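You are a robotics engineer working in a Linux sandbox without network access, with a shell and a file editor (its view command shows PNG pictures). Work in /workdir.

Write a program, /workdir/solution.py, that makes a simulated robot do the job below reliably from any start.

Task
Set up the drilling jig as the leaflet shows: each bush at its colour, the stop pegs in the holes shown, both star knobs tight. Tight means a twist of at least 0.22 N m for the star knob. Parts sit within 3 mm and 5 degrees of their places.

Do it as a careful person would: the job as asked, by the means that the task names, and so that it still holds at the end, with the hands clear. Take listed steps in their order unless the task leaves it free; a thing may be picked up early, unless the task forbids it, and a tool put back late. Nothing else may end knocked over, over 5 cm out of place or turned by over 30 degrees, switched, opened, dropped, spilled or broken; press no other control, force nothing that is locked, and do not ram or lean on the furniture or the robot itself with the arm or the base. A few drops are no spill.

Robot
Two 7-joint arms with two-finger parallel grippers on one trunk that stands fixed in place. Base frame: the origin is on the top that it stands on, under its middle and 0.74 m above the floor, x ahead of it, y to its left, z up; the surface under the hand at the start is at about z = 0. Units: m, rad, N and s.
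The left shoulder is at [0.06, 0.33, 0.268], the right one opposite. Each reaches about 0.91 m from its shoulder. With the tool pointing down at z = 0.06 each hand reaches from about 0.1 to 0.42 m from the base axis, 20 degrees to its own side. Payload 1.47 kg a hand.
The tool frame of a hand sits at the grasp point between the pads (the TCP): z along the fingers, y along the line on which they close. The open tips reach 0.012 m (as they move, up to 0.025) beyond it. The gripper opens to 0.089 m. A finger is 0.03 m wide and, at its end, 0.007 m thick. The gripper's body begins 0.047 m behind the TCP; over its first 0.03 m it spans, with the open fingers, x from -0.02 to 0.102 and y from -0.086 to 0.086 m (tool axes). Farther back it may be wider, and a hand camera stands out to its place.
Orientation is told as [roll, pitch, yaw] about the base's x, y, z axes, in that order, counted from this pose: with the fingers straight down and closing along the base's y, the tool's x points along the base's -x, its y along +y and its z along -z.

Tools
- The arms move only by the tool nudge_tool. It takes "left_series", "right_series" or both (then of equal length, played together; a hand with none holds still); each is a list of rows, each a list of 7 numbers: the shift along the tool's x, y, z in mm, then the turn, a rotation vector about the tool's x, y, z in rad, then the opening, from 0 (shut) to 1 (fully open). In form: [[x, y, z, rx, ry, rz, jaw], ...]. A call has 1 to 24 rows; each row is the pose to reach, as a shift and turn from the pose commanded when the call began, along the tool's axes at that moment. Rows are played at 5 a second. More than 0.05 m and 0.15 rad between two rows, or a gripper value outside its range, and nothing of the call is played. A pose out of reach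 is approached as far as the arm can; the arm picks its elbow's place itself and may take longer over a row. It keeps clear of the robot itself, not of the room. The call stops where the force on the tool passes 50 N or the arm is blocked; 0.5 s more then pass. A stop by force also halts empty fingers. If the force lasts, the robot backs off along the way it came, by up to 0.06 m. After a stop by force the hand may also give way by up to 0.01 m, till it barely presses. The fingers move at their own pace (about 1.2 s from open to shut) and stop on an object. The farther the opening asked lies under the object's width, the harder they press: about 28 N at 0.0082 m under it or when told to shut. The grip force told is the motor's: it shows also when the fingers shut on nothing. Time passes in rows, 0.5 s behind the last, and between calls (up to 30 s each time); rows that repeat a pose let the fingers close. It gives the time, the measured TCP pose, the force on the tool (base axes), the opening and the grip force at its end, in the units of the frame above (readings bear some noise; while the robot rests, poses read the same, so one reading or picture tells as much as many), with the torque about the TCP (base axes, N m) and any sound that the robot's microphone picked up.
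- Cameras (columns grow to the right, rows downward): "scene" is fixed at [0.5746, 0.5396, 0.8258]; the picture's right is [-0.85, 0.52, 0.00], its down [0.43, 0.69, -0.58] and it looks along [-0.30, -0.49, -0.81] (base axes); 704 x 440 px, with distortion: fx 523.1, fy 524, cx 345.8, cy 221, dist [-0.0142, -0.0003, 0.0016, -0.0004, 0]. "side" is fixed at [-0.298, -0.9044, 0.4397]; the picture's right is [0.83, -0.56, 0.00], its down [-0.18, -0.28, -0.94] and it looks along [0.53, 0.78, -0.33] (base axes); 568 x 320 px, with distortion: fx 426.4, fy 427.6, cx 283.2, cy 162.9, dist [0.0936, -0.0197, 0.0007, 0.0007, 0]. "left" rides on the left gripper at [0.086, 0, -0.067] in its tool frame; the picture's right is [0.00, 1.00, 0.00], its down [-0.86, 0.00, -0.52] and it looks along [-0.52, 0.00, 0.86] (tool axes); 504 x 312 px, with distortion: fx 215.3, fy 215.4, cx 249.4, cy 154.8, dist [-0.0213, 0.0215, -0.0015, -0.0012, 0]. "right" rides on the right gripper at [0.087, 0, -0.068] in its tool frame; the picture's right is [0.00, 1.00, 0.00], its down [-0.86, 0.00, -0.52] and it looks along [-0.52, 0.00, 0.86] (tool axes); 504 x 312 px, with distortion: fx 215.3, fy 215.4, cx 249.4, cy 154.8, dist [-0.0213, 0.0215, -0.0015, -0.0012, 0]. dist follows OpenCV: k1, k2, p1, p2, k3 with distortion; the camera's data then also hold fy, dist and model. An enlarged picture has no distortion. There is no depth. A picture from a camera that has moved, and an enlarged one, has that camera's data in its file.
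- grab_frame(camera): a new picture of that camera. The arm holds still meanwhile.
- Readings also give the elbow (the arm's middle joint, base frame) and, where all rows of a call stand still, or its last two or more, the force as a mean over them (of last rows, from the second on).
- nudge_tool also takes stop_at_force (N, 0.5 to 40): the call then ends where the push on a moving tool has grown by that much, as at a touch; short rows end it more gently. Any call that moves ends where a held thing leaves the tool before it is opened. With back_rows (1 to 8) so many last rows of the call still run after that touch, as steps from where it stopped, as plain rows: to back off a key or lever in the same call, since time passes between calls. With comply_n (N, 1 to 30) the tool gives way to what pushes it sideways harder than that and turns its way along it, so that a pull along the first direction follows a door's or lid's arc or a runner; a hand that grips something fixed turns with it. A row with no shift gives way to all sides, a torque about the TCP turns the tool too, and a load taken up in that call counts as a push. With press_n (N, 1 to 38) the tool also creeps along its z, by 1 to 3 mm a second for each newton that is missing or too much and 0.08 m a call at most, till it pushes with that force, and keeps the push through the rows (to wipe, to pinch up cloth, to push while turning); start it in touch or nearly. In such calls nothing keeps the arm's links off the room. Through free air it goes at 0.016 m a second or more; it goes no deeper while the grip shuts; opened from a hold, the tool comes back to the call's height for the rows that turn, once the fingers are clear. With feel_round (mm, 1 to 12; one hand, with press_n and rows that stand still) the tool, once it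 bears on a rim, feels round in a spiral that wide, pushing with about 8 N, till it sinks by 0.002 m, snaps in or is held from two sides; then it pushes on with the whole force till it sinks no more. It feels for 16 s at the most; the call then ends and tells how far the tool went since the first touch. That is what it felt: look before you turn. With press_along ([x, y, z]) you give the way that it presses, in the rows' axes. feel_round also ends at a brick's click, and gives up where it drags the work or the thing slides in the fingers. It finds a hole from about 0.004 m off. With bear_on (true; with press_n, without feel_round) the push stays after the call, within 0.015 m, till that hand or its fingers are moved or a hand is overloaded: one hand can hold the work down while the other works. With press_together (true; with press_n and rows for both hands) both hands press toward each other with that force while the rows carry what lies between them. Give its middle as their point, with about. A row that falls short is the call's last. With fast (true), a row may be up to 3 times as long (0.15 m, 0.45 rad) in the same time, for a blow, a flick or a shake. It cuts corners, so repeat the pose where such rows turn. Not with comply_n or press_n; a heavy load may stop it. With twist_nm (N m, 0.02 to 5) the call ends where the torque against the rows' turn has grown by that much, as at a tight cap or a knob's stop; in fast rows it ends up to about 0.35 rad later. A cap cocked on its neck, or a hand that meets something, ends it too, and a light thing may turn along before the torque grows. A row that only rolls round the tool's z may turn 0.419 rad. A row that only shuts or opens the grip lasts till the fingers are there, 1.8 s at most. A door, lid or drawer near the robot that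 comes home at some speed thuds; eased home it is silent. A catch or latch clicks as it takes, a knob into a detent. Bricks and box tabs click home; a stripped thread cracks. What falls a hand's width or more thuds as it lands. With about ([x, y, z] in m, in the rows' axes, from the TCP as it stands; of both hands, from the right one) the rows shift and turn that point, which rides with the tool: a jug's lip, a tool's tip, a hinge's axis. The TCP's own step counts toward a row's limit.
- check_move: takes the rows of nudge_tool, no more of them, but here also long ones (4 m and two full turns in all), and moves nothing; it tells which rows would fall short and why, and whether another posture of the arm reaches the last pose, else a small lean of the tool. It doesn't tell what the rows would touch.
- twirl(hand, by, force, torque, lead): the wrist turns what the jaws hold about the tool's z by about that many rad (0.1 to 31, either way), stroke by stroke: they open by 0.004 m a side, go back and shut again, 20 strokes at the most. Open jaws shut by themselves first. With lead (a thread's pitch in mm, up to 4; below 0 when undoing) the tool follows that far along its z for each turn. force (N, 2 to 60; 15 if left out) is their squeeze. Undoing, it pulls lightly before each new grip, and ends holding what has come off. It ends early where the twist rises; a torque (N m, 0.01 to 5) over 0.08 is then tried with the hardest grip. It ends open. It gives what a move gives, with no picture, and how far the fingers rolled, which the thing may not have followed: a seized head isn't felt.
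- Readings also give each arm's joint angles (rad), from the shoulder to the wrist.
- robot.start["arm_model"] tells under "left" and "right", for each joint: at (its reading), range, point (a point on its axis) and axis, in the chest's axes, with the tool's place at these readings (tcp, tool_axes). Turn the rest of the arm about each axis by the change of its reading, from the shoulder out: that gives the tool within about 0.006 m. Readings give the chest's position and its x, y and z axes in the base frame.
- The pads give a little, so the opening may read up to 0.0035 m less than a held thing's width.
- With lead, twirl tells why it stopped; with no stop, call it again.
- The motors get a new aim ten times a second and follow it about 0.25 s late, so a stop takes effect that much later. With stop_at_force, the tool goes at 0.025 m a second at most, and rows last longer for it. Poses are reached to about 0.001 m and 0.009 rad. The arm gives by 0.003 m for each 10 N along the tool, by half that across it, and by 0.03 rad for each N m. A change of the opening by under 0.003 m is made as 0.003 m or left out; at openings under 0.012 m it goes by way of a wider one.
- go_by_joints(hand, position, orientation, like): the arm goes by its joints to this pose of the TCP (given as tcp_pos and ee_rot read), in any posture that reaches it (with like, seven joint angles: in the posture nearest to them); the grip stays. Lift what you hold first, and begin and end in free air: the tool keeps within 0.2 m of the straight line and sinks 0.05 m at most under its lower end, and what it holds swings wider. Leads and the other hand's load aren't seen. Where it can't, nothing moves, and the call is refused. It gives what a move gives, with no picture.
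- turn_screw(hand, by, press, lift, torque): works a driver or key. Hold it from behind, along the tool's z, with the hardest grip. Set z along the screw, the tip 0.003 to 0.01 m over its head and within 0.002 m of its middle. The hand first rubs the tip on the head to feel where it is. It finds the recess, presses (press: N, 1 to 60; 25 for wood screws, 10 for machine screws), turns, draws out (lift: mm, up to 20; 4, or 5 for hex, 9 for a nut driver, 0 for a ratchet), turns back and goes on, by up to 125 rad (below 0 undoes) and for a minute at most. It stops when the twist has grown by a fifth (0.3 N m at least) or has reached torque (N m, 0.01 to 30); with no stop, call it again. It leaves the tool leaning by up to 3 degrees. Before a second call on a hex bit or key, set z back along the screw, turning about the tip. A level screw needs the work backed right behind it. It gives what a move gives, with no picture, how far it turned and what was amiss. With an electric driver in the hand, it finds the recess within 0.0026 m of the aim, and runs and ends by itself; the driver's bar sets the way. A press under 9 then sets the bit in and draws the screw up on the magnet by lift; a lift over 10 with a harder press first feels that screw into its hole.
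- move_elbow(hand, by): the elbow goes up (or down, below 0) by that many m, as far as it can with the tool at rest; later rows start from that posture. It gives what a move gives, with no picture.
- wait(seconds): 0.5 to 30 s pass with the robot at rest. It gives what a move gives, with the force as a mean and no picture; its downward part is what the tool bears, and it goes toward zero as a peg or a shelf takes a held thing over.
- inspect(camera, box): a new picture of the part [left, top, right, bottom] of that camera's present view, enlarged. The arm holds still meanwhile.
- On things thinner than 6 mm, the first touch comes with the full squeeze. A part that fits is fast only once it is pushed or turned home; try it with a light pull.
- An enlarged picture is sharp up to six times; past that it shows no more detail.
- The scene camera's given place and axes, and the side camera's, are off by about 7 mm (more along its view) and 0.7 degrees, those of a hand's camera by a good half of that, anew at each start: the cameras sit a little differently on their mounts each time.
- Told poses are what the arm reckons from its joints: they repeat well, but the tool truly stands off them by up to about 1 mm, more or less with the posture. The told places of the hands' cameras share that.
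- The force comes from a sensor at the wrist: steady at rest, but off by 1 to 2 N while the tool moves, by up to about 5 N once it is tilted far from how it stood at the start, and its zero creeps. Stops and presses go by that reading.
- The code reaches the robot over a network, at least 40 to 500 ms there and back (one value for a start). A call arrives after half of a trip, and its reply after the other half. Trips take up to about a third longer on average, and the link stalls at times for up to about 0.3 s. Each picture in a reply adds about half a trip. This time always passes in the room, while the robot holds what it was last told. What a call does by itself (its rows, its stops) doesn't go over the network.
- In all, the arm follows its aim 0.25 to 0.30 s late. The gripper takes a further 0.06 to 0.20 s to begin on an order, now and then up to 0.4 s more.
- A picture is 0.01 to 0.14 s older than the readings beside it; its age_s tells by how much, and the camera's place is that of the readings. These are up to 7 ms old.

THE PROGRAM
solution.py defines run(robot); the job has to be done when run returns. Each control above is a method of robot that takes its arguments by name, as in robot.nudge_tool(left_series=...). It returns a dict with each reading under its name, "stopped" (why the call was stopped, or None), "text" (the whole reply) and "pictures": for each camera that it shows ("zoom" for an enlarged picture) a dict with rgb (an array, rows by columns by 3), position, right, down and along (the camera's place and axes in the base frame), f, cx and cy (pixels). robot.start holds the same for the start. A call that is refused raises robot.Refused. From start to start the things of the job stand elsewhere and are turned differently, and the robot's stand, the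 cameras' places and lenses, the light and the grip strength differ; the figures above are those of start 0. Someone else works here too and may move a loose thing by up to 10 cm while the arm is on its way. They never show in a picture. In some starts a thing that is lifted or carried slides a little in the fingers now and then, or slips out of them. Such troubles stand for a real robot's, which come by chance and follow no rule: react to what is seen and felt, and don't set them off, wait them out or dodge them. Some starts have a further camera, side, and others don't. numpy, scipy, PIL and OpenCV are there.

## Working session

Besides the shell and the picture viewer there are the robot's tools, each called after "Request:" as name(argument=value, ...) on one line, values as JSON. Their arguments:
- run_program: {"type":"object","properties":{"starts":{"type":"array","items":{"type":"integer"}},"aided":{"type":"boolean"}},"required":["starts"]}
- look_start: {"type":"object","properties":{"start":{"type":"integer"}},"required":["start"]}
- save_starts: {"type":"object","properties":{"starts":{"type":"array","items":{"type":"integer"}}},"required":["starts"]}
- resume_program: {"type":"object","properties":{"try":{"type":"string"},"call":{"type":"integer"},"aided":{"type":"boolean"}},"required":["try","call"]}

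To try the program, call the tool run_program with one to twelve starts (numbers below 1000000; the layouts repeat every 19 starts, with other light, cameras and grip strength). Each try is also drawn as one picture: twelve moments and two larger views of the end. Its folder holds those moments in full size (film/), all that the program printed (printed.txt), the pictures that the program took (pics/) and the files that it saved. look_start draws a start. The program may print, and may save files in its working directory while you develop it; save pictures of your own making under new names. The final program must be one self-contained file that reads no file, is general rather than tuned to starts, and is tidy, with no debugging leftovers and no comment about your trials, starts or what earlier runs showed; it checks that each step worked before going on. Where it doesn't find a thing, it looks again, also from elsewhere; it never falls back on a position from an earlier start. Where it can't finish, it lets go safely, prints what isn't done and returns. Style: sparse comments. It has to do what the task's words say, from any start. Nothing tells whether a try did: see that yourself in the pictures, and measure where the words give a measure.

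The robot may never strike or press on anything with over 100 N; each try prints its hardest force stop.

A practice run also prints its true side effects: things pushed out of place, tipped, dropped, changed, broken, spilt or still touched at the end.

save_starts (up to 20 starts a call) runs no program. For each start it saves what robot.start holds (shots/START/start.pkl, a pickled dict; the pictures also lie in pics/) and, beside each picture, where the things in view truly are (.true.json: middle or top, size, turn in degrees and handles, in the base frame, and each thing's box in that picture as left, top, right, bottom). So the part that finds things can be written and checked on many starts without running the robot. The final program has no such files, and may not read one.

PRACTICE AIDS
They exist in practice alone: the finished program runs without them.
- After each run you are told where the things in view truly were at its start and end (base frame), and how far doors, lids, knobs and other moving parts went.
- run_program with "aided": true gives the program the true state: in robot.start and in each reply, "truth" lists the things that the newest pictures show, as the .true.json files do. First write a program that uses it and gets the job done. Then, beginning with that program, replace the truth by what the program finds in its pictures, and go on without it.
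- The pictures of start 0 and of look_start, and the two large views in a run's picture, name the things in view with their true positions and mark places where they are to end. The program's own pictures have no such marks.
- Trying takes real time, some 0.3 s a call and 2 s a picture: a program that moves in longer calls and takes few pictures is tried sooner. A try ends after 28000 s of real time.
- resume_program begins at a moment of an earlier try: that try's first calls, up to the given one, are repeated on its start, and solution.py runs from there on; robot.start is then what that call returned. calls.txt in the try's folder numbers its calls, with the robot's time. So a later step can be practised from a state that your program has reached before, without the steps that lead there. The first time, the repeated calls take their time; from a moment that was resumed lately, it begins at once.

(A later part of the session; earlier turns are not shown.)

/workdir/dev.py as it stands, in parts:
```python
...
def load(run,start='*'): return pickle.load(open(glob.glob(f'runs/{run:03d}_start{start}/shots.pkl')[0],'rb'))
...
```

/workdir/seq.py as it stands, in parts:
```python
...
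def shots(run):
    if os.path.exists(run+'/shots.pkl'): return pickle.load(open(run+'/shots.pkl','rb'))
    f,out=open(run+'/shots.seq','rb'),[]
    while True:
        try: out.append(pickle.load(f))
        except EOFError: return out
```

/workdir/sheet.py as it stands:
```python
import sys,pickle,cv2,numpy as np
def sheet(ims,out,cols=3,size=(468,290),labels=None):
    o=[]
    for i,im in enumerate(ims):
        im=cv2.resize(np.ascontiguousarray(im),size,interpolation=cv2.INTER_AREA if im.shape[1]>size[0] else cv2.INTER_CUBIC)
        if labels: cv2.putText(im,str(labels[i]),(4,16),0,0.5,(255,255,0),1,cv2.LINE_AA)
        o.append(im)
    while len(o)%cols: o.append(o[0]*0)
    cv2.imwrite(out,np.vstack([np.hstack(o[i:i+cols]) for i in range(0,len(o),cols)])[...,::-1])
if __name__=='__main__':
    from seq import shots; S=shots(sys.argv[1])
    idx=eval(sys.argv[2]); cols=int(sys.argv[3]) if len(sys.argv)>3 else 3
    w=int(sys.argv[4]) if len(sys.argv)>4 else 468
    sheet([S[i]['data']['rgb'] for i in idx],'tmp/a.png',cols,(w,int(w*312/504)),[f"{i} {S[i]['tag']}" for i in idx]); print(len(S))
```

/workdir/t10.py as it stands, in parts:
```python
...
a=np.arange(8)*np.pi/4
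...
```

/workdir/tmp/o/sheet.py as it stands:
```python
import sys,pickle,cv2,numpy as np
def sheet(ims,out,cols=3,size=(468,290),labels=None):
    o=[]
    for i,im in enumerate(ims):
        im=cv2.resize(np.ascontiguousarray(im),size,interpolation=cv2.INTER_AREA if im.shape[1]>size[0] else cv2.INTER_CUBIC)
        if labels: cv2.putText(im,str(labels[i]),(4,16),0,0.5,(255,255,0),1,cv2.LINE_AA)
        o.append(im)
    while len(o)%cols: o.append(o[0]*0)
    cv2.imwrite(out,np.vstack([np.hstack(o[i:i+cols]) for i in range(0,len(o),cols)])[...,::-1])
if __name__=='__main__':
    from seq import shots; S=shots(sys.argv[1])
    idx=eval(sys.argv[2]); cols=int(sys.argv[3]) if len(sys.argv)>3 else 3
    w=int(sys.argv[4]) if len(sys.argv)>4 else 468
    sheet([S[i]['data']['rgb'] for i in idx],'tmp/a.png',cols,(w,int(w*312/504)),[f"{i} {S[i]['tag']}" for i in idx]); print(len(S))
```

```bash
cd /workdir && cat src/40_eyes.py
```

```text
# ---------------------------------------------------------------- looking round

COUNTS = {'holder': 1, 'bar': 1, 'washer': 2, 'fence': 1, 'riser': 2, 'knob': 2, **dict.fromkeys(BORES, 1), 'peg': 2}
RIVALS = ('yellow', 'peg', 'knob', 'washer')
SEEN, SURE = 0.42, 0.66


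def cube(point, half):
    return point + half * np.array(list(itertools.product((-1, 1), repeat=3)))


def stout(solids):
    """Without the studs and pins, which other parts may sit on."""
    return [s for s in solids if not s.round or s.half[0] > 4.5 * MM]


def calibrate(views, T):
    """The camera's error on its mount and the plate's pose, from pictures of the plate taken from all round."""
    shape, mount = SHAPES['plate'], np.eye(4)

    def changed(x):
        return mount @ pose(x[:3] * MM, turn(x[3:6] * MM)), moved_by(T, np.r_[x[6:8], 0, 0, 0, x[8]] * MM)

    def misses(x):
        tried, plate = changed(x)
        out = [x * 0.02]
        for view, points, pixels, normal, weight in found:
            view.mount = tried
            out.append(((view.project(apply(plate, points)) - pixels) * normal).sum(1) * weight)
        return np.concatenate(out)

    for reach in (0.008, 0.003, 0.001, 0.001):
        found = []
        for view in views:
            view.mount = mount
            points, pixels, normal, dark = visible_edges(view, shape, fit([view], shape, T, (5, 5, 5, 0.3, 0.3, 1), reach)[0])
            if len(points):
                offset, weight = match_edges(view, pixels, normal, dark, 2.0)
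                found.append((view, points, pixels + offset[:, None] * normal, normal, weight))
        best = least_squares(misses, np.zeros(9), loss='soft_l1', f_scale=0.5)
        mount, T = changed(best.x)
    return mount, T, np.median(np.abs(best.fun))


def marks_of(view, T):
    """The bar's pose with its colour marks toward its -x, and their order from its +y: None if unclear, () if blank."""
    readings = []
    for way in (T, T @ flat_pose(0, 0, 0, np.pi)):
        points = apply(way, np.array([[(x, y + dy, 14) for x in (-16, -14) for dy in (-7, 0, 7)] for _, y in BUSH_HOLES]) * MM)
        shares = {c: np.prod(look_up(view, paint_map(view, c), points), axis=0).mean(1) for c in BORES}
        readings += [(np.mean([shares[c][i] for i, c in enumerate(order)]), order, way) for order in itertools.permutations(BORES)]
    best, second = sorted(readings, key=lambda r: -r[0])[:2]
    log('marks', best[1], round(best[0], 2), round(best[0] - second[0], 2))
    return best[2] if best[0] - second[0] > 0.12 else T, best[1] if best[0] > 0.78 else () if best[0] < 0.03 else None


class Eyes:
    """Finds the things on the bench and keeps the room's list of them."""

    def __init__(self, room):
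        self.room, self.wide, self.after_fall = room, [], False

    def overview(self, arm, point, distances=(0.36, 0.44, 0.3), **options):
        if not any(self.room.go_to_see(arm, point, d, **options) for d in distances):
            return None
        view = arm.look()
        if arm.hue is None:
            arm.hue = view.hue = bench_hue(view)
        return view

    def find_plate(self):
        room = self.room
        for y, arm in itertools.product((0.0, 0.15, -0.15), room.arms[::-1]):
            view = self.overview(arm, np.array([0.28, y, 0]), (0.48, 0.54))
            found = scan(view, 'plate', grid((0.3, 0.05), 0.2, 0.4, step_for('plate')), []) if view else []
            for _, T in sorted(found, key=lambda g: -g[0])[:2]:
                T, score = judge([view], 'plate', T, 0.012, 5)
                if score > 0.55:
                    room.plate = Thing('plate', flat_pose(*T[:2, 3], 0, yaw_of(T)), score)
                    room.things.append(room.plate)
                    return
        raise Trouble('the base plate was not found')

    def learn_camera(self, arm):
        room, plate, views = self.room, self.room.plate, []
        self.overview(arm, plate.middle - 0.08 * X)
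        for distance in (1.0, 1.3):
            for yaw, pitch, d, y in ((0, 0.2, 0.19, 0.08), (0, 0.2, 0.19, -0.08), (1.57, 0, 0.22, 0), (1.57, 0.54, 0.34, 0),
                                     (3.14, 0.3, 0.19, 0.08), (3.14, 0.3, 0.19, -0.08), (-1.57, 0, 0.22, 0), (-1.57, 0.5, 0.3, 0)):
                if room.go_to_see(arm, apply(plate.T, [0, y, PLATE_TOP * MM]), d * distance,
                                  lambda back, R: abs(wrap(yaw_of(R) - np.pi - yaw)), pitches=(pitch,)):
                    views.append(arm.look(apply(plate.T, plate.shape.hull * 1.05)))
            if len(views) >= 5:
                arm.align(views)
                arm.mount, arm.plate, miss = calibrate(views, plate.T)
                log('calibrated', arm.side, len(views), arm.mount[:3, 3] * 1e3, np.degrees(turn_of(arm.mount[:3, :3])), arm.plate[:3, 3] * 1e3, np.degrees(yaw_of(arm.plate)), miss)
                if miss < 0.6:
                    plate.T = arm.plate
                    return
        raise Trouble(f'the {arm.side} camera could not be lined up with the plate')

    def find_leaflet(self):
        room = self.room
        for (y, x), arm in itertools.product(((0, -0.5), (0.08, -0.3), (-0.08, -0.65)), room.by_nearness(room.plate.middle)):
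            view = self.overview(arm, apply(room.plate.T, [0.22, y, 0.14]), (0.4, 0.46), pitches=(0.0, -0.2),
                                 cost=lambda back, R: np.linalg.norm(back - [x, 0, 0.85]), screened=False)
            spots = grid(apply(room.plate.T, [0.23, 0, 0]), 0.1, 0.18, 0.008).reshape(-1, 3)
            for _, T in guesses(view, 'leaflet', spots, 0.008) if view else []:
                T, score = judge([view], 'leaflet', T, 0.012)
                log('leaflet', apply(T, [0.0965, 0, 0]), np.degrees(yaw_of(T)) - 90, score)
                if score > 0.5:
                    room.leaflet = T
                    return
        raise Trouble('the leaflet was not found')

    def read_leaflet(self):
        """The holes that the leaflet's view from above shows pegs in."""
        room, expected = self.room, self.room.leaflet @ PLAN
        for (x, distance), arm in itertools.product(((-0.6, 0.3), (-0.4, 0.36), (-0.75, 0.42)), room.by_nearness(expected[:3, 3])):
            if room.go_to_see(arm, expected[:3, 3], distance, lambda back, R: np.linalg.norm(back - [x, 0, 0.8]), pitches=(0.0, -0.2)):
                view = arm.look(apply(expected, SHAPES['plan'].hull * 1.4))
                T, score = fit([view], SHAPES['plan'], expected, (6, 6, 3, 1, 1, 2), 0.009, axes=expected[:3, :3])
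                discs = np.array([ring(4, 0, hole, n=8)[:, :3] for hole in PEG_HOLES]) * PLAN_SCALE
                tones, seen = look_up(view, tones_of(view), apply(T, discs))
                blueness = tones[..., 1].mean(1)
                order = np.argsort(blueness)
                log('plan', score, (inv(expected) @ T)[:3, 3] * 1e3, blueness)
                if score > 0.6 and seen.all() and blueness[order[2]] - blueness[order[1]] > 0.15:
                    return [PEG_HOLES[i] for i in sorted(order[:2])]
        raise Trouble('the leaflet could not be read')

    def slabs(self):
        """What a part may lie on."""
        room = self.room
        bare = [s for s in room.fixtures() if not s.round] * self.after_fall
        return bare + [t.solids()[0] for t in room.things if t.kind in ('plate', 'holder') or (t.kind == 'bar' and t.fitted)]

    def ground(self, spots):
        """The spots, raised to about where a part would rest on a slab or in its holes."""
        spots = np.array(spots)
        for slab in self.slabs():
            over = slab.distance(spots * [1, 1, 0] + Z * slab.T[2, 3]) < 0
            spots[over, 2] = np.maximum(spots[over, 2], slab.T[2, 3] + slab.half[2] - 0.007)
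        return spots

    def sinking(self, kind, T):
        """How far a part lies above the surface, or the seat in a hole, that it is nearest to."""
        middle, levels = apply(T, SHAPES[kind].middle), [0.0]
        if kind in STAND_HEIGHTS and (kind not in self.room.stands or clearance(middle[None], self.room.stands[kind]) < 0.015):
            levels.append(STAND_HEIGHTS[kind] * MM)
        for slab in self.slabs():
            if slab.distance(np.r_[middle[:2], slab.T[2, 3]]) < 0.01:
                top = slab.T[2, 3] + slab.half[2]
                levels += [top, top - SHANKS.get(kind, 0) * MM * (T[2, 2] > 0.95)]
        return min(apply(T, SHAPES[kind].hull)[:, 2].min() - np.array(levels), key=abs)

    def screens(self, without):
        return self.room.low(without) + self.room.tall() + self.room.bases

    def refine(self, views, kind, guess, reach, without=(), leaning=False):
        """A part's fitted pose and score; one that rests on something is preferred."""
        shape, screens = SHAPES[kind], self.screens(without)
        T, score = judge(views, kind, guess, reach, 8, screens, leaning)
        shown, whole = (len(visible_edges(views[-1], shape, T, s)[0]) for s in (screens, ()))
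        rested, least = [], 0.85 * score * (self.sinking(kind, T) > -1.5 * MM)
        for start, width in [(T, 1.5 * MM)] * (not leaning) + [(guess, 3 * MM)] * bool(kind == 'fence' and abs(guess[2, 2]) < 0.5):
            above, ray = self.sinking(kind, start), apply(start, shape.middle) - views[-1].T[:3, 3]
            if above < 4 * MM:
                rested.append(judge(views, kind, shifted(start, -ray * above / ray[2]), width, 0, screens))
        T, score = max((f for f in rested if f[1] >= least), key=lambda f: f[1], default=(T, 0.9 * score))
        return T, score * min(1.0, 2 * shown / max(whole, 1))

    def is_free(self, kind, T, without=()):
        room, middle = self.room, apply(T, SHAPES[kind].middle)
        solids = stout(self.screens(without)) + room.fixtures() * (kind not in STAND_HEIGHTS)
        twin = any(np.linalg.norm(t.middle - middle) < 0.008 for t in room.all_of(kind) if t not in without)
        return clearance(middle[None], solids) > (-1 if kind == 'washer' else 4) * MM and not twin

    def identify(self, view, sought, point, radius, without=()):
        """The sought part, or one like it, that a close picture shows near the point; or None."""
        found = []
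        for stances, kind in [(RESTS, kind) for kind in (RIVALS if sought in RIVALS else (sought,))] + [(LEANS, sought)]:
            enough = 0.8 if sought == 'bar' else SURE
            if stances is LEANS and (not self.after_fall or any(t.score > (enough if t.kind == sought else 0.5) for t in found)):
                break
            step = max(step_for(kind) * 0.55, radius / 16)
            spots = self.ground(grid(point, radius, radius, step)).reshape(-1, 3)
            tried = guesses(view, kind, spots, step, stances)
            for merit, T in [g for g in tried if g[0] > 0.7 * tried[0][0]][:6]:
                T, score = self.refine([view], kind, T, 2 * step, without, stances is LEANS and abs(T[2, 2]) > 0.01)
                log('      tried', kind, round(merit, 2), round(score, 2), apply(T, SHAPES[kind].middle) * 1e3, round(np.degrees(tilt_of(T))))
                score *= 1.0 if T[2, 2] > 0.9 and stances is RESTS else 0.88
                if score > SEEN and self.is_free(kind, T, without):
                    found.append(Thing(kind, T, score))
        best = max(found, key=lambda t: t.score, default=None)
        return self.oriented(view, best, without) if best and sought == 'bar' else best

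    def oriented(self, view, bar, without):
        """The bar with its ends and faces told apart, or None. Its holes also fit when they are out of step."""
        T, score = max((self.refine([view], 'bar', bar.T @ pose(Y * y), 3 * MM, without, tilt_of(bar.T) > 0.01)
                        for y in (-0.072, -0.036, 0.036, 0.072)), key=lambda f: f[1])
        if score > bar.score + 0.07:
            bar = Thing('bar', T, score)
        bar.T, bar.marks = marks_of(view, bar.T)
        if tilt_of(bar.T) > 1:
            return bar if bar.score > 0.5 else None
        if bar.marks == () and self.after_fall and bar.score > 0.6:
            return Thing('bar', bar.T @ BAR_FLIP, bar.score)
        return bar if bar.marks else None

    def come_close(self, point, radius, aside):
        """The arm whose camera now looks at the point from near by, or None."""
        for arm, distance in itertools.product(self.room.by_nearness(point), np.array([0.19, 0.3, 0.42]) + radius):
            outward = turn(Z * aside) @ unit((point - arm.base) * [1, 1, 0])
            if self.room.go_to_see(arm, point, distance, lambda back, R: abs(back[2] - 0.9) - 0.3 * back @ outward,
                                   pitches=(-0.25, 0.0, 0.2, 0.4)):
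                return arm
        return None

    def examine(self, kind, point, aside=0.0):
        """Takes a close look at a place where a part of this kind may be."""
        radius = SHAPES[kind].radius
        arm = self.come_close(point, radius, aside)
        return arm and self.identify(arm.look(cube(point, 0.85 * radius + 0.018)), kind, point, 0.02 + 0.1 * radius)

    def look_again(self, arm, thing):
        """Brings a part's pose up to date from where the hand hovers. Returns how far it has shifted and turned."""
        was, radius = thing.T, thing.shape.radius
        view = arm.look(cube(thing.middle, 0.85 * radius + 0.012))
        T, score = self.refine([view], thing.kind, was, 3 * MM, [thing])
        level, as_good = judge([view], thing.kind, was, 3 * MM, 0, self.screens([thing]))
        if as_good > max(score - 0.08, SEEN):
            T, score = level, max(score, as_good)
        if score < min(0.85 * thing.score, SURE):
            other = self.identify(view, thing.kind, thing.middle, 0.025, [thing])
            if other and other.kind == thing.kind and other.score > score + 0.05:
                T, score = other.T, other.score
        log('again', thing.kind, round(score, 2), (T - was)[:3, 3] * 1e3, round(np.degrees(between(was, T)[1]), 1))
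        if score < SEEN:
            # In the hand's shadow the paint may not show.
            T, edges = fit([view], thing.shape, was, (2, 2, 0, 0, 0, 2), 3 * MM, self.screens([thing]))
            if edges < 0.7:
                raise Trouble(f'the {thing.name} is no longer where it was')
        thing.T = marks_of(view, T)[0] if thing.kind == 'bar' else T
        return between(was, thing.T)

    def survey(self, turn_by=0.0):
        """Wide pictures of the whole bench."""
        self.wide = []
        for arm, side in zip(self.room.arms, (1, -1)):
            for x, y in ((-0.19, 0.14), (0.1, 0.14), (0.12, 0.45), (-0.19, 0.45)):
                point = apply(self.room.plate.T, [x, side * y, 0])
                self.glance(arm, np.maximum(point, [0.15, -9, 0]), turn_by)

    def glance(self, arm, point, turn_by=0.0):
        outward = turn(Z * turn_by) @ unit((point - arm.base) * [1, 1, 0])
        view = self.overview(arm, point, cost=lambda back, R: 1 - back[2] + 0.15 * R[:, 0] @ -outward)
        self.wide += [view] * bool(view)
        return view

    def candidates(self, kind):
        room, found = self.room, []
        (near, far), (right, left) = BENCH
        spots = apply(room.plate.T, grid(((near + far) / 2, 0), (far - near) / 2, left, step_for(kind)))
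        spots = self.ground(spots)
        known = room.low(room.all_of('plate') + room.all_of('holder')) + room.bases + POLE + room.card()
        known += room.fixtures() * (kind not in STAND_HEIGHTS)
        for view, stances in itertools.product(self.wide, [RESTS] + [LEANS] * (kind == 'bar' and self.after_fall)):
            found += [(merit, apply(T, SHAPES[kind].middle)) for merit, T in scan(view, kind, spots, known, stances)
                      if self.is_free(kind, T)]
        best = []
        for merit, point in sorted(found, key=lambda f: -f[0]):
            if merit > 0.2 and all(np.linalg.norm(point - other) > 0.012 + 0.3 * SHAPES[kind].radius for _, other in best):
                best.append((merit, point))
        log('candidates', kind, [(round(m, 2), (p * 1e3).round().tolist()) for m, p in best[:5]])
        return [point for _, point in best[:6]] + self.hideouts() * (kind == 'washer' and self.after_fall)

    def hideouts(self):
        """Places where a wide picture does not tell a washer from what it lies on."""
        bars = [apply(bar.T, [0, y, 0.014]) for bar in self.room.all_of('bar') if bar.fitted for y in np.linspace(-0.1, 0.1, 6)]
        return [apply(base.T, [x, 0, 0.008]) for base in self.room.stands.get('washer', [])[:1] for x in (-0.022, 0.022)] + bars

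    def missing(self):
        return [kind for kind, count in COUNTS.items() if len(self.room.all_of(kind)) < count]

    def note(self, thing):
        room = self.room
        room.things.append(thing)
        if thing.kind in ('bar', 'fence'):
            body = thing.solids()[0].surface(0.005)
            room.stands = {kind: solids for kind, solids in room.stands.items() if clearance(body, solids) > -5 * MM}
        log('FOUND', thing.kind, round(thing.score, 2), thing.middle * 1e3, 'tilt', round(np.degrees(tilt_of(thing.T))), 'yaw', round(np.degrees(yaw_of(thing.T))))
        if thing.kind == 'bar' and abs(thing.T[2, 3] - STAND_HEIGHTS['bar'] * MM) < 0.003 and 'bar' not in room.stands:
            room.stands['bar'] = [s.moved(thing.T) for s in BAR_REST]
        pair = [t.T[:3, 3] for t in room.all_of('washer') if abs(t.T[2, 3] - 0.022) < 0.003]
        if thing.kind == 'washer' and len(pair) == 2:
            at = flat_pose(*np.mean(pair, axis=0)[:2], 0, np.arctan2(*(pair[1] - pair[0])[1::-1]))
            room.stands['washer'] = [s.moved(at) for s in WASHER_STAND]

    def confirmed(self, thing, aside, enough):
        """A doubtful find, or a part on its side, counts once a look from elsewhere agrees with it."""
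        def is_plain(found):
            return found.score > SURE and abs(found.T[2, 2]) > 0.97

        if thing is None or is_plain(thing):
            return thing
        for turn_by in (1.7, -1.7)[:1 + (thing.score > SURE)]:
            again = self.examine(thing.kind, thing.middle, aside + turn_by)
            if again and is_plain(again):
                return again
            if again and again.kind == thing.kind and np.linalg.norm(again.middle - thing.middle) < 0.006 \
                    and thing.score + again.score > 2 * enough:
                return max(thing, again, key=lambda t: t.score)
        return None

    def pursue(self, aside=0.0, enough=0.53):
        """Follows up the wide pictures for each kind that is short."""
        for kind in self.missing():
            for point in self.candidates(kind) if kind in self.missing() else []:
                if kind in self.missing() and clearance(point[None], stout(self.room.low())) > (-0.5 if kind == 'washer' else -2) * MM:
                    thing = self.confirmed(self.examine(kind, point, aside), aside, enough)
                    if thing and thing.kind in self.missing():
                        self.note(thing)

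    def take_stock(self, near=None):
        """Looks for the parts that are short, first round a place where one was lost."""
        self.after_fall = near is not None
        for turn_by in (0.0, 2.0) if near is not None else ():
            if self.missing():
                self.wide = []
                any(self.glance(arm, near * [1, 1, 0] - short * X, turn_by) for short in (0, 0.1) for arm in self.room.by_nearness(near))
                self.pursue(turn_by)
        for turn_by, enough in ((0.0, 0.53), (1.4, 0.5), (-1.4, 0.45)):
            if self.missing():
                self.survey(turn_by)
                self.pursue(turn_by, enough)
```

```bash
cd /workdir && for r in runs/028_*; do echo $r; grep -a "^STOCK\|^marks" $r/log.txt | cut -c1-200 | head -5; done; grep -ah "^STOCK" runs/*/log.txt | cut -c1-60 | sort | uniq -c; ls shots | head -30; ls shots/0 shots/0/* | head -30
```

```text
runs/028_start247
marks ('red', 'yellow', 'green', 'blue') 0.94 0.46
STOCK [(-42, 80), (-42, -40)] []
marks ('red', 'yellow', 'green', 'blue') 0.96 0.48
marks ('red', 'yellow', 'green', 'blue') 0.96 0.48
runs/028_start248
marks ('red', 'yellow', 'green', 'blue') 0.92 0.44
STOCK [(-42, 80), (-42, -40)] []
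marks ('red', 'yellow', 'green', 'blue') 0.96 0.48
marks ('red', 'yellow', 'green', 'blue') 0.96 0.48
runs/028_start249
marks ('red', 'yellow', 'green', 'blue') 0.96 0.48
STOCK [(-42, 80), (-42, -40)] []
marks ('red', 'yellow', 'green', 'blue') 0.96 0.48
marks ('red', 'yellow', 'green', 'blue') 0.96 0.48
runs/028_start252
marks ('red', 'yellow', 'green', 'blue') 0.92 0.44
STOCK [(-42, 80), (-42, -40)] []
marks ('red', 'yellow', 'green', 'blue') 0.96 0.48
marks ('red', 'yellow', 'green', 'blue') 0.96 0.48
runs/028_start255
marks ('red', 'yellow', 'green', 'blue') 0.94 0.46
STOCK [(-42, 80), (-42, -40)] []
marks ('red', 'yellow', 'green', 'blue') 0.96 0.48
marks ('red', 'yellow', 'green', 'blue') 0.96 0.48
runs/028_start256
marks ('red', 'yellow', 'green', 'blue') 0.96 0.48
STOCK [(-42, 80), (-42, -40)] []
marks ('red', 'yellow', 'green', 'blue') 0.96 0.48
marks ('red', 'yellow', 'green', 'blue') 0.96 0.48
runs/028_start259
marks ('red', 'yellow', 'green', 'blue') 0.86 0.39
STOCK [(-42, 80), (-42, -40)] []
marks ('red', 'yellow', 'green', 'blue') 0.96 0.48
marks ('red', 'yellow', 'green', 'blue') 0.92 0.44
marks ('red', 'yellow', 'green', 'blue') 0.96 0.48
runs/028_start265
marks ('red', 'yellow', 'green', 'blue') 0.94 0.46
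STOCK [(-42, 80), (-42, -40)] []
marks ('red', 'yellow', 'green', 'blue') 0.96 0.48
marks ('red', 'yellow', 'green', 'blue') 0.96 0.48
     64 STOCK [(-42, 80), (-42, -40)] []
0
1
10
11
12
13
14
15
16
17
18
2
23
3
4
42
5
6
61
7
8
9
shots/0/start.pkl

shots/0:
pics
start.pkl

shots/0/pics:
000_left.json
000_left.png
000_left.true.json
000_right.json
000_right.png
000_right.true.json
000_scene.json
000_scene.png
000_scene.true.json
000_side.json
000_side.png
000_side.true.json
```

```bash
cd /workdir && python3 -c "
import json
d=json.load(open('shots/0/pics/000_scene.true.json'))
print(json.dumps(d)[:3000])
"; ls pics | head -30; ls start0 start0/pics
```

```text
{"time_s": 0.0, "things": [{"name": "pinned fence", "centre": [0.354, -0.446, 0.019], "size": [0.15, 0.018, 0.037], "yaw": 177.0, "tilt": 0, "foot_top_z": [0.0, 0.037], "box": [177, 66, 243, 97]}, {"name": "red drill bush", "centre": [0.357, -0.27, 0.022], "size": [0.022, 0.022, 0.026], "yaw": -88.0, "tilt": 0, "foot_top_z": [0.009, 0.035], "box": [235, 122, 246, 134]}, {"name": "yellow drill bush", "centre": [0.416, -0.09, 0.013], "size": [0.022, 0.022, 0.026], "yaw": -71.0, "tilt": 0, "foot_top_z": [0.0, 0.027], "box": [244, 192, 257, 208]}, {"name": "green drill bush", "centre": [0.358, -0.31, 0.022], "size": [0.022, 0.022, 0.026], "yaw": -88.0, "tilt": 0, "foot_top_z": [0.009, 0.035], "box": [226, 111, 238, 122]}, {"name": "blue drill bush", "centre": [0.255, -0.223, 0.013], "size": [0.022, 0.022, 0.026], "yaw": -108.0, "tilt": 0, "foot_top_z": [0.0, 0.027], "box": [288, 121, 298, 136]}, {"name": "guide bar", "centre": [0.394, 0.267, 0.027], "size": [0.24, 0.038, 0.014], "yaw": -100.0, "tilt": 0, "foot_top_z": [0.02, 0.034], "box": [319, 276, 396, 420]}, {"name": "riser block", "centre": [0.079, 0.208, 0.015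], "size": [0.036, 0.036, 0.03], "yaw": -76.0, "tilt": 0, "foot_top_z": [0.0, 0.03], "box": [469, 222, 499, 252]}, {"name": "wide washer", "centre": [0.187, 0.375, 0.023], "size": [0.024, 0.024, 0.002], "yaw": -106.0, "tilt": 0, "foot_top_z": [0.022, 0.025], "box": [491, 329, 506, 344]}, {"name": "brass stop peg", "centre": [0.202, -0.428, 0.016], "size": [0.022, 0.022, 0.032], "yaw": 141.0, "tilt": 0, "foot_top_z": [0.0, 0.032], "box": [268, 59, 278, 75]}, {"name": "riser block", "centre": [0.127, -0.021, 0.015], "size": [0.036, 0.036, 0.03], "yaw": 115.0, "tilt": 0, "foot_top_z": [0.0, 0.03], "box": [381, 152, 406, 181]}, {"name": "wide washer", "centre": [0.173, 0.329, 0.023], "size": [0.024, 0.024, 0.002], "yaw": -106.0, "tilt": 0, "foot_top_z": [0.022, 0.025], "box": [479, 304, 494, 318]}, {"name": "brass stop peg", "centre": [0.278, -0.365, 0.016], "size": [0.022, 0.022, 0.032], "yaw": 126.0, "tilt": 0, "foot_top_z": [0.0, 0.032], "box": [250, 86, 261, 101]}, {"name": "star knob", "centre": [0.103, -0.228, 0.013], "size": [0.04, 0.035, 0.025], "yaw": -45.0, "tilt": 0, "foot_top_z": [0.0, 0.025], "box": [343, 94, 361, 110]}, {"name": "star knob", "centre": [0.223, -0.308, 0.013], "size": [0.04, 0.035, 0.025], "yaw": 132.0, "tilt": 0, "foot_top_z": [0.0, 0.025], "box": [280, 91, 297, 108]}, {"name": "leaflet", "centre": [0.564, -0.032, 0.133], "size": [0.42, 0.193, 0.265], "yaw": -93.0, "tilt": 0, "foot_top_z": [0.0, 0.265], "box": [78, 88, 286, 385]}, {"name": "bush holder", "centre": [0.382, -0.289, 0.011], "size": [0.244, 0.088, 0.022], "yaw": -88.0, "tilt": 0, "foot_top_z": [0.0, 0.022], "box": [186, 92, 272, 181]}]}
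start0:
pics

start0/pics:
000_left.json
000_left.png
000_right.json
000_right.png
000_scene.json
000_scene.png
000_side.json
000_side.png
```

View /workdir/runs/028_start265/film.png

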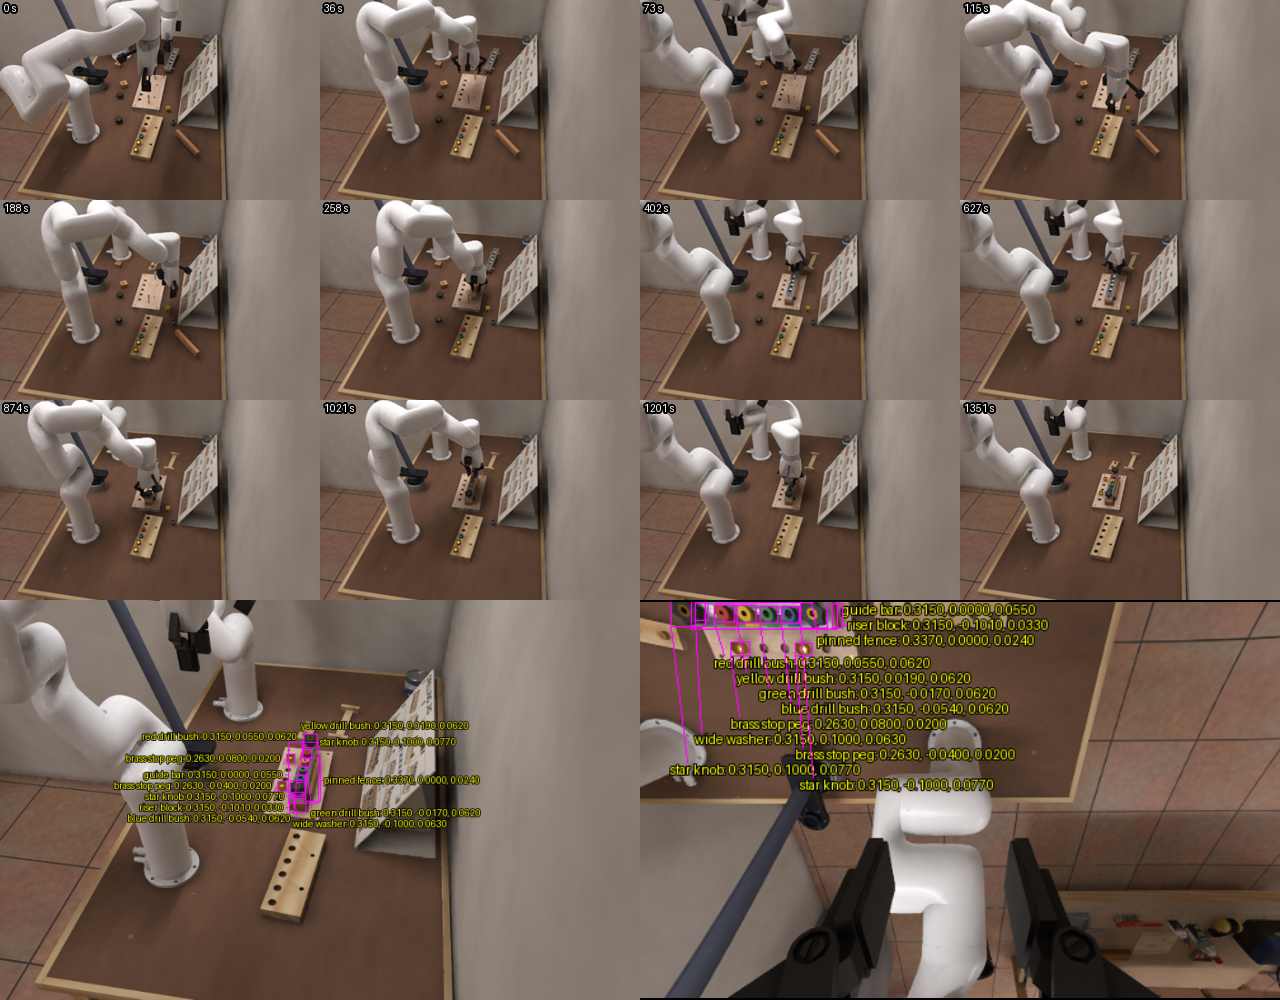

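```bash
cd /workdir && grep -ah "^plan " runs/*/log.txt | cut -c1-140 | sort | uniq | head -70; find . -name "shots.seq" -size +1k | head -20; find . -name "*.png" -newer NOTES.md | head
```

```text
plan 0.5321312151567473 [-7.343  4.462 -1.166] [-0.264 -0.224 -0.219 -0.533 -0.236]
plan 0.7131534541015951 [-3.341  7.931  9.017] [-0.713 -0.203 -0.197 -0.741 -0.218]
plan 0.7950073823684825 [-3.049  9.571  8.489] [-0.751 -0.23  -0.236 -0.81  -0.243]
plan 0.8026847999686181 [-3.331  6.642  8.921] [-0.752 -0.233 -0.238 -0.804 -0.251]
plan 0.8065676125775616 [-3.458  8.275  8.596] [-0.704 -0.205 -0.205 -0.753 -0.219]
plan 0.8095507456702583 [-1.761  7.723  8.286] [-0.897 -0.329 -0.35  -0.889 -0.355]
plan 0.9536066291873105 [-0.715  4.279  9.601] [-0.702 -0.189 -0.189 -0.7   -0.203]
plan 0.9566770219951599 [-0.445  3.682  9.22 ] [-0.668 -0.173 -0.167 -0.679 -0.17 ]
plan 0.956809562719587 [-0.511  3.792  8.928] [-0.718 -0.205 -0.215 -0.742 -0.222]
plan 0.9571687676517904 [-1.186  8.858 11.281] [-0.671 -0.172 -0.17  -0.677 -0.173]
plan 0.9622418662568661 [-0.712  6.401 10.102] [-0.764 -0.231 -0.231 -0.753 -0.232]
plan 0.9678260559928978 [-1.65  10.744 11.467] [-0.736 -0.217 -0.232 -0.793 -0.235]
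plan 0.969861116255378 [-1.115  9.071 11.119] [-0.814 -0.29  -0.293 -0.837 -0.29 ]
plan 0.9737103863286112 [0.574 5.876 8.95 ] [-0.767 -0.225 -0.228 -0.769 -0.221]
plan 0.9745911956520215 [-0.435  7.966  9.936] [-0.743 -0.219 -0.209 -0.73  -0.212]
plan 0.9763104265104035 [-0.294  8.945 10.131] [-0.766 -0.246 -0.251 -0.753 -0.244]
plan 0.9892699655180698 [2.377 2.352 4.467] [-0.878 -0.313 -0.305 -0.856 -0.291]
plan 0.9895335281929711 [2.771 2.275 4.814] [-0.877 -0.296 -0.297 -0.861 -0.286]
plan 0.9896916515964037 [2.575 2.727 5.473] [-0.723 -0.185 -0.179 -0.705 -0.162]
plan 0.9900159968486654 [2.94  2.012 5.251] [-0.839 -0.279 -0.277 -0.799 -0.269]
plan 0.9903417949309072 [3.474 1.898 4.263] [-0.781 -0.237 -0.228 -0.779 -0.223]
plan 0.9904825614117222 [2.681 1.681 5.334] [-0.747 -0.212 -0.215 -0.721 -0.215]
plan 0.9907464743079731 [2.704 1.765 5.659] [-0.739 -0.217 -0.218 -0.723 -0.214]
plan 0.9919759783404506 [3.34  3.473 4.089] [-0.736 -0.242 -0.247 -0.746 -0.244]
plan 0.9921955665645082 [2.666 1.923 5.705] [-0.822 -0.322 -0.315 -0.841 -0.316]
plan 0.9922321123509857 [ 2.372 -0.886  5.525] [-0.796 -0.272 -0.281 -0.83  -0.282]
plan 0.9925093305488644 [2.962 3.12  4.364] [-0.797 -0.278 -0.289 -0.789 -0.289]
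plan 0.9926396159294321 [2.675 1.565 5.878] [-0.773 -0.25  -0.256 -0.783 -0.249]
plan 0.9928958098944812 [-1.702  1.435 12.48 ] [-0.756 -0.244 -0.253 -0.798 -0.266]
plan 0.993291381814056 [2.234 1.387 5.97 ] [-0.769 -0.265 -0.281 -0.773 -0.274]
plan 0.993378788271356 [2.714 3.402 5.664] [-0.721 -0.211 -0.225 -0.723 -0.221]
plan 0.9935181356562638 [3.185 2.992 5.661] [-0.711 -0.213 -0.211 -0.719 -0.214]
plan 0.9939010933952922 [ 4.15  -0.461  2.676] [-0.728 -0.223 -0.237 -0.757 -0.223]
plan 0.9939857072379459 [2.714 3.538 5.357] [-0.706 -0.193 -0.189 -0.73  -0.19 ]
plan 0.9940656491194301 [3.276 3.837 4.913] [-0.689 -0.189 -0.19  -0.681 -0.186]
plan 0.9941629909108207 [1.742 1.856 5.902] [-0.671 -0.18  -0.181 -0.701 -0.171]
plan 0.9944873080283388 [ 2.65  -0.644  5.824] [-0.723 -0.206 -0.218 -0.774 -0.213]
plan 0.9945569923164121 [ 2.425 -0.357  5.258] [-0.852 -0.329 -0.338 -0.904 -0.338]
plan 0.9945596330081434 [2.858 3.123 3.898] [-0.794 -0.278 -0.291 -0.793 -0.286]
plan 0.9946631291988208 [ 2.288 -0.199  6.092] [-0.73  -0.244 -0.244 -0.794 -0.252]
plan 0.9947432460877002 [2.95  4.024 5.733] [-0.757 -0.243 -0.246 -0.788 -0.252]
plan 0.9947692865680827 [2.126 2.719 5.693] [-0.7   -0.203 -0.209 -0.738 -0.212]
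plan 0.9947854249875949 [2.119 3.424 6.017] [-0.829 -0.305 -0.321 -0.897 -0.306]
plan 0.9950118633720554 [2.338 3.051 5.62 ] [-0.773 -0.266 -0.261 -0.822 -0.269]
plan 0.9950736855189828 [1.638 3.134 6.979] [-0.738 -0.238 -0.259 -0.823 -0.255]
plan 0.995087210239544 [ 2.638 -0.539  5.783] [-0.722 -0.205 -0.216 -0.771 -0.216]
plan 0.9951052198784066 [3.31  0.647 3.923] [-0.707 -0.204 -0.21  -0.713 -0.215]
plan 0.9951139145317668 [1.864 4.303 6.239] [-0.85  -0.318 -0.336 -0.897 -0.339]
plan 0.995115632240495 [3.61  3.504 3.47 ] [-0.737 -0.237 -0.24  -0.763 -0.231]
plan 0.995128268241897 [3.053 3.031 5.009] [-0.749 -0.241 -0.252 -0.79  -0.254]
plan 0.995364926674634 [ 2.379 -1.041  5.386] [-0.75  -0.249 -0.262 -0.799 -0.253]
plan 0.9954393249572563 [ 3.103 -1.023  5.772] [-0.843 -0.325 -0.332 -0.871 -0.324]
plan 0.995516308305095 [-0.298  2.193 11.207] [-0.739 -0.228 -0.239 -0.769 -0.237]
plan 0.9957579821461704 [ 3.259 -0.627  5.344] [-0.774 -0.239 -0.23  -0.745 -0.215]
plan 0.9959681644543701 [ 3.433 -2.112  4.25 ] [-0.814 -0.287 -0.283 -0.778 -0.269]
plan 0.9960440671513591 [3.492 1.875 4.048] [-0.775 -0.268 -0.281 -0.804 -0.278]
plan 0.9961242482819227 [ 3.469 -0.588  4.842] [-0.778 -0.239 -0.227 -0.771 -0.233]
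plan 0.9964104401671156 [ 2.894 -0.927  4.499] [-0.82  -0.305 -0.311 -0.842 -0.3  ]
plan 0.996679534697444 [2.58  3.596 5.912] [-0.668 -0.178 -0.192 -0.665 -0.189]
plan 0.9967477275335488 [ 3.713 -0.772  3.233] [-0.726 -0.208 -0.212 -0.708 -0.21 ]
plan 0.9968956319618378 [2.663 0.13  5.126] [-0.761 -0.242 -0.24  -0.785 -0.242]
plan 0.9969473768821512 [ 3.446 -0.221  4.437] [-0.811 -0.296 -0.296 -0.836 -0.288]
plan 0.996983804989991 [ 2.851 -0.675  4.22 ] [-0.781 -0.254 -0.261 -0.782 -0.257]
plan 0.9970278363508026 [ 3.629 -0.335  4.182] [-0.736 -0.228 -0.229 -0.755 -0.224]
plan 0.9973706626382429 [ 3.731 -0.296  3.835] [-0.777 -0.26  -0.255 -0.797 -0.255]
./runs/027_start238/shots.seq
./runs/027_start231/shots.seq
./runs/021_start150/shots.seq
```

View /workdir/start0/pics/000_scene.png

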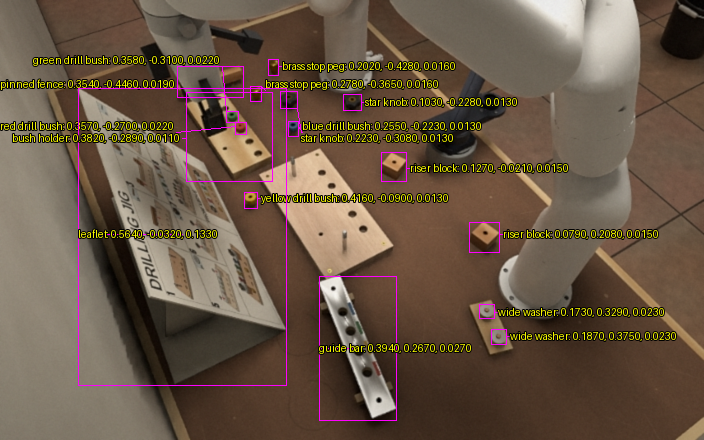

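```bash
cd /workdir && cat ms.py seq.py | head -60; for r in 027_start238 027_start231 021_start150; do grep -a "picture" runs/$r/log.txt | grep -a -i "leaflet" | head -4; done
```

```text
import sys
from seq import shots
from sheet import sheet
ims=[];lab=[]
for a in sys.argv[3:]:
    run,idx=a.split(':'); S=shots('runs/'+run)
    for i in map(int,idx.split(',')): ims.append(S[i]['data']['rgb']); lab.append(f"{run[9:]} {i} {S[i]['tag']}")
w=int(sys.argv[2]); sheet(ims,'tmp/a.png',int(sys.argv[1]),(w,int(w*312/504)),lab)
import pickle,os
def shots(run):
    if os.path.exists(run+'/shots.pkl'): return pickle.load(open(run+'/shots.pkl','rb'))
    f,out=open(run+'/shots.seq','rb'),[]
    while True:
        try: out.append(pickle.load(f))
        except EOFError: return out
   #9 l picture 1 find_leaflet.overview zoom 1.0
   #49 l picture 20 find_leaflet.overview zoom 1.0
   #51 l picture 21 look_round.read_leaflet zoom 3.1
   #9 l picture 1 find_leaflet.overview zoom 1.0
   #49 l picture 20 find_leaflet.overview zoom 1.0
   #52 r picture 21 look_round.read_leaflet zoom 3.5
   #9 l picture 1 find_leaflet.overview zoom 1.0
   #49 l picture 20 find_leaflet.overview zoom 1.0
   #52 r picture 21 look_round.read_leaflet zoom 3.4
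```

```bash
cd /workdir && python3 - <<'E'
from seq import shots
from sheet import sheet
ims=[];lab=[]
for run in ('027_start238','027_start231','021_start150'):
    S=shots('runs/'+run)
    for i in (20,21):
        ims.append(S[i]['data']['rgb'][::-1,::-1].copy()); lab.append(f'{run} {i}')
sheet(ims,'tmp/a.png',2,(700,433),lab)
E
grep -n "PLAN\|PEG_HOLES" src/14_parts.py
```

```text
5:PEG_HOLES = [(-42, y) for y in (80, 40, 0, -40, -80)]
19:PLAN, PLAN_SCALE = SHEET @ pose((0.0482, -0.1007, 0)), 0.4875
74:                   [frame(70.1, 140.1, PLATE_TOP, 6, -1)] + [ring(8.1, PLATE_TOP, h, 1, 24) for h in PEG_HOLES]
77:    'plan': Shape('beech', [box((-34, 34), (-68, 68), (-1, 0))], [frame(70 * PLAN_SCALE, 140 * PLAN_SCALE, 0, 3, 1)]),
```

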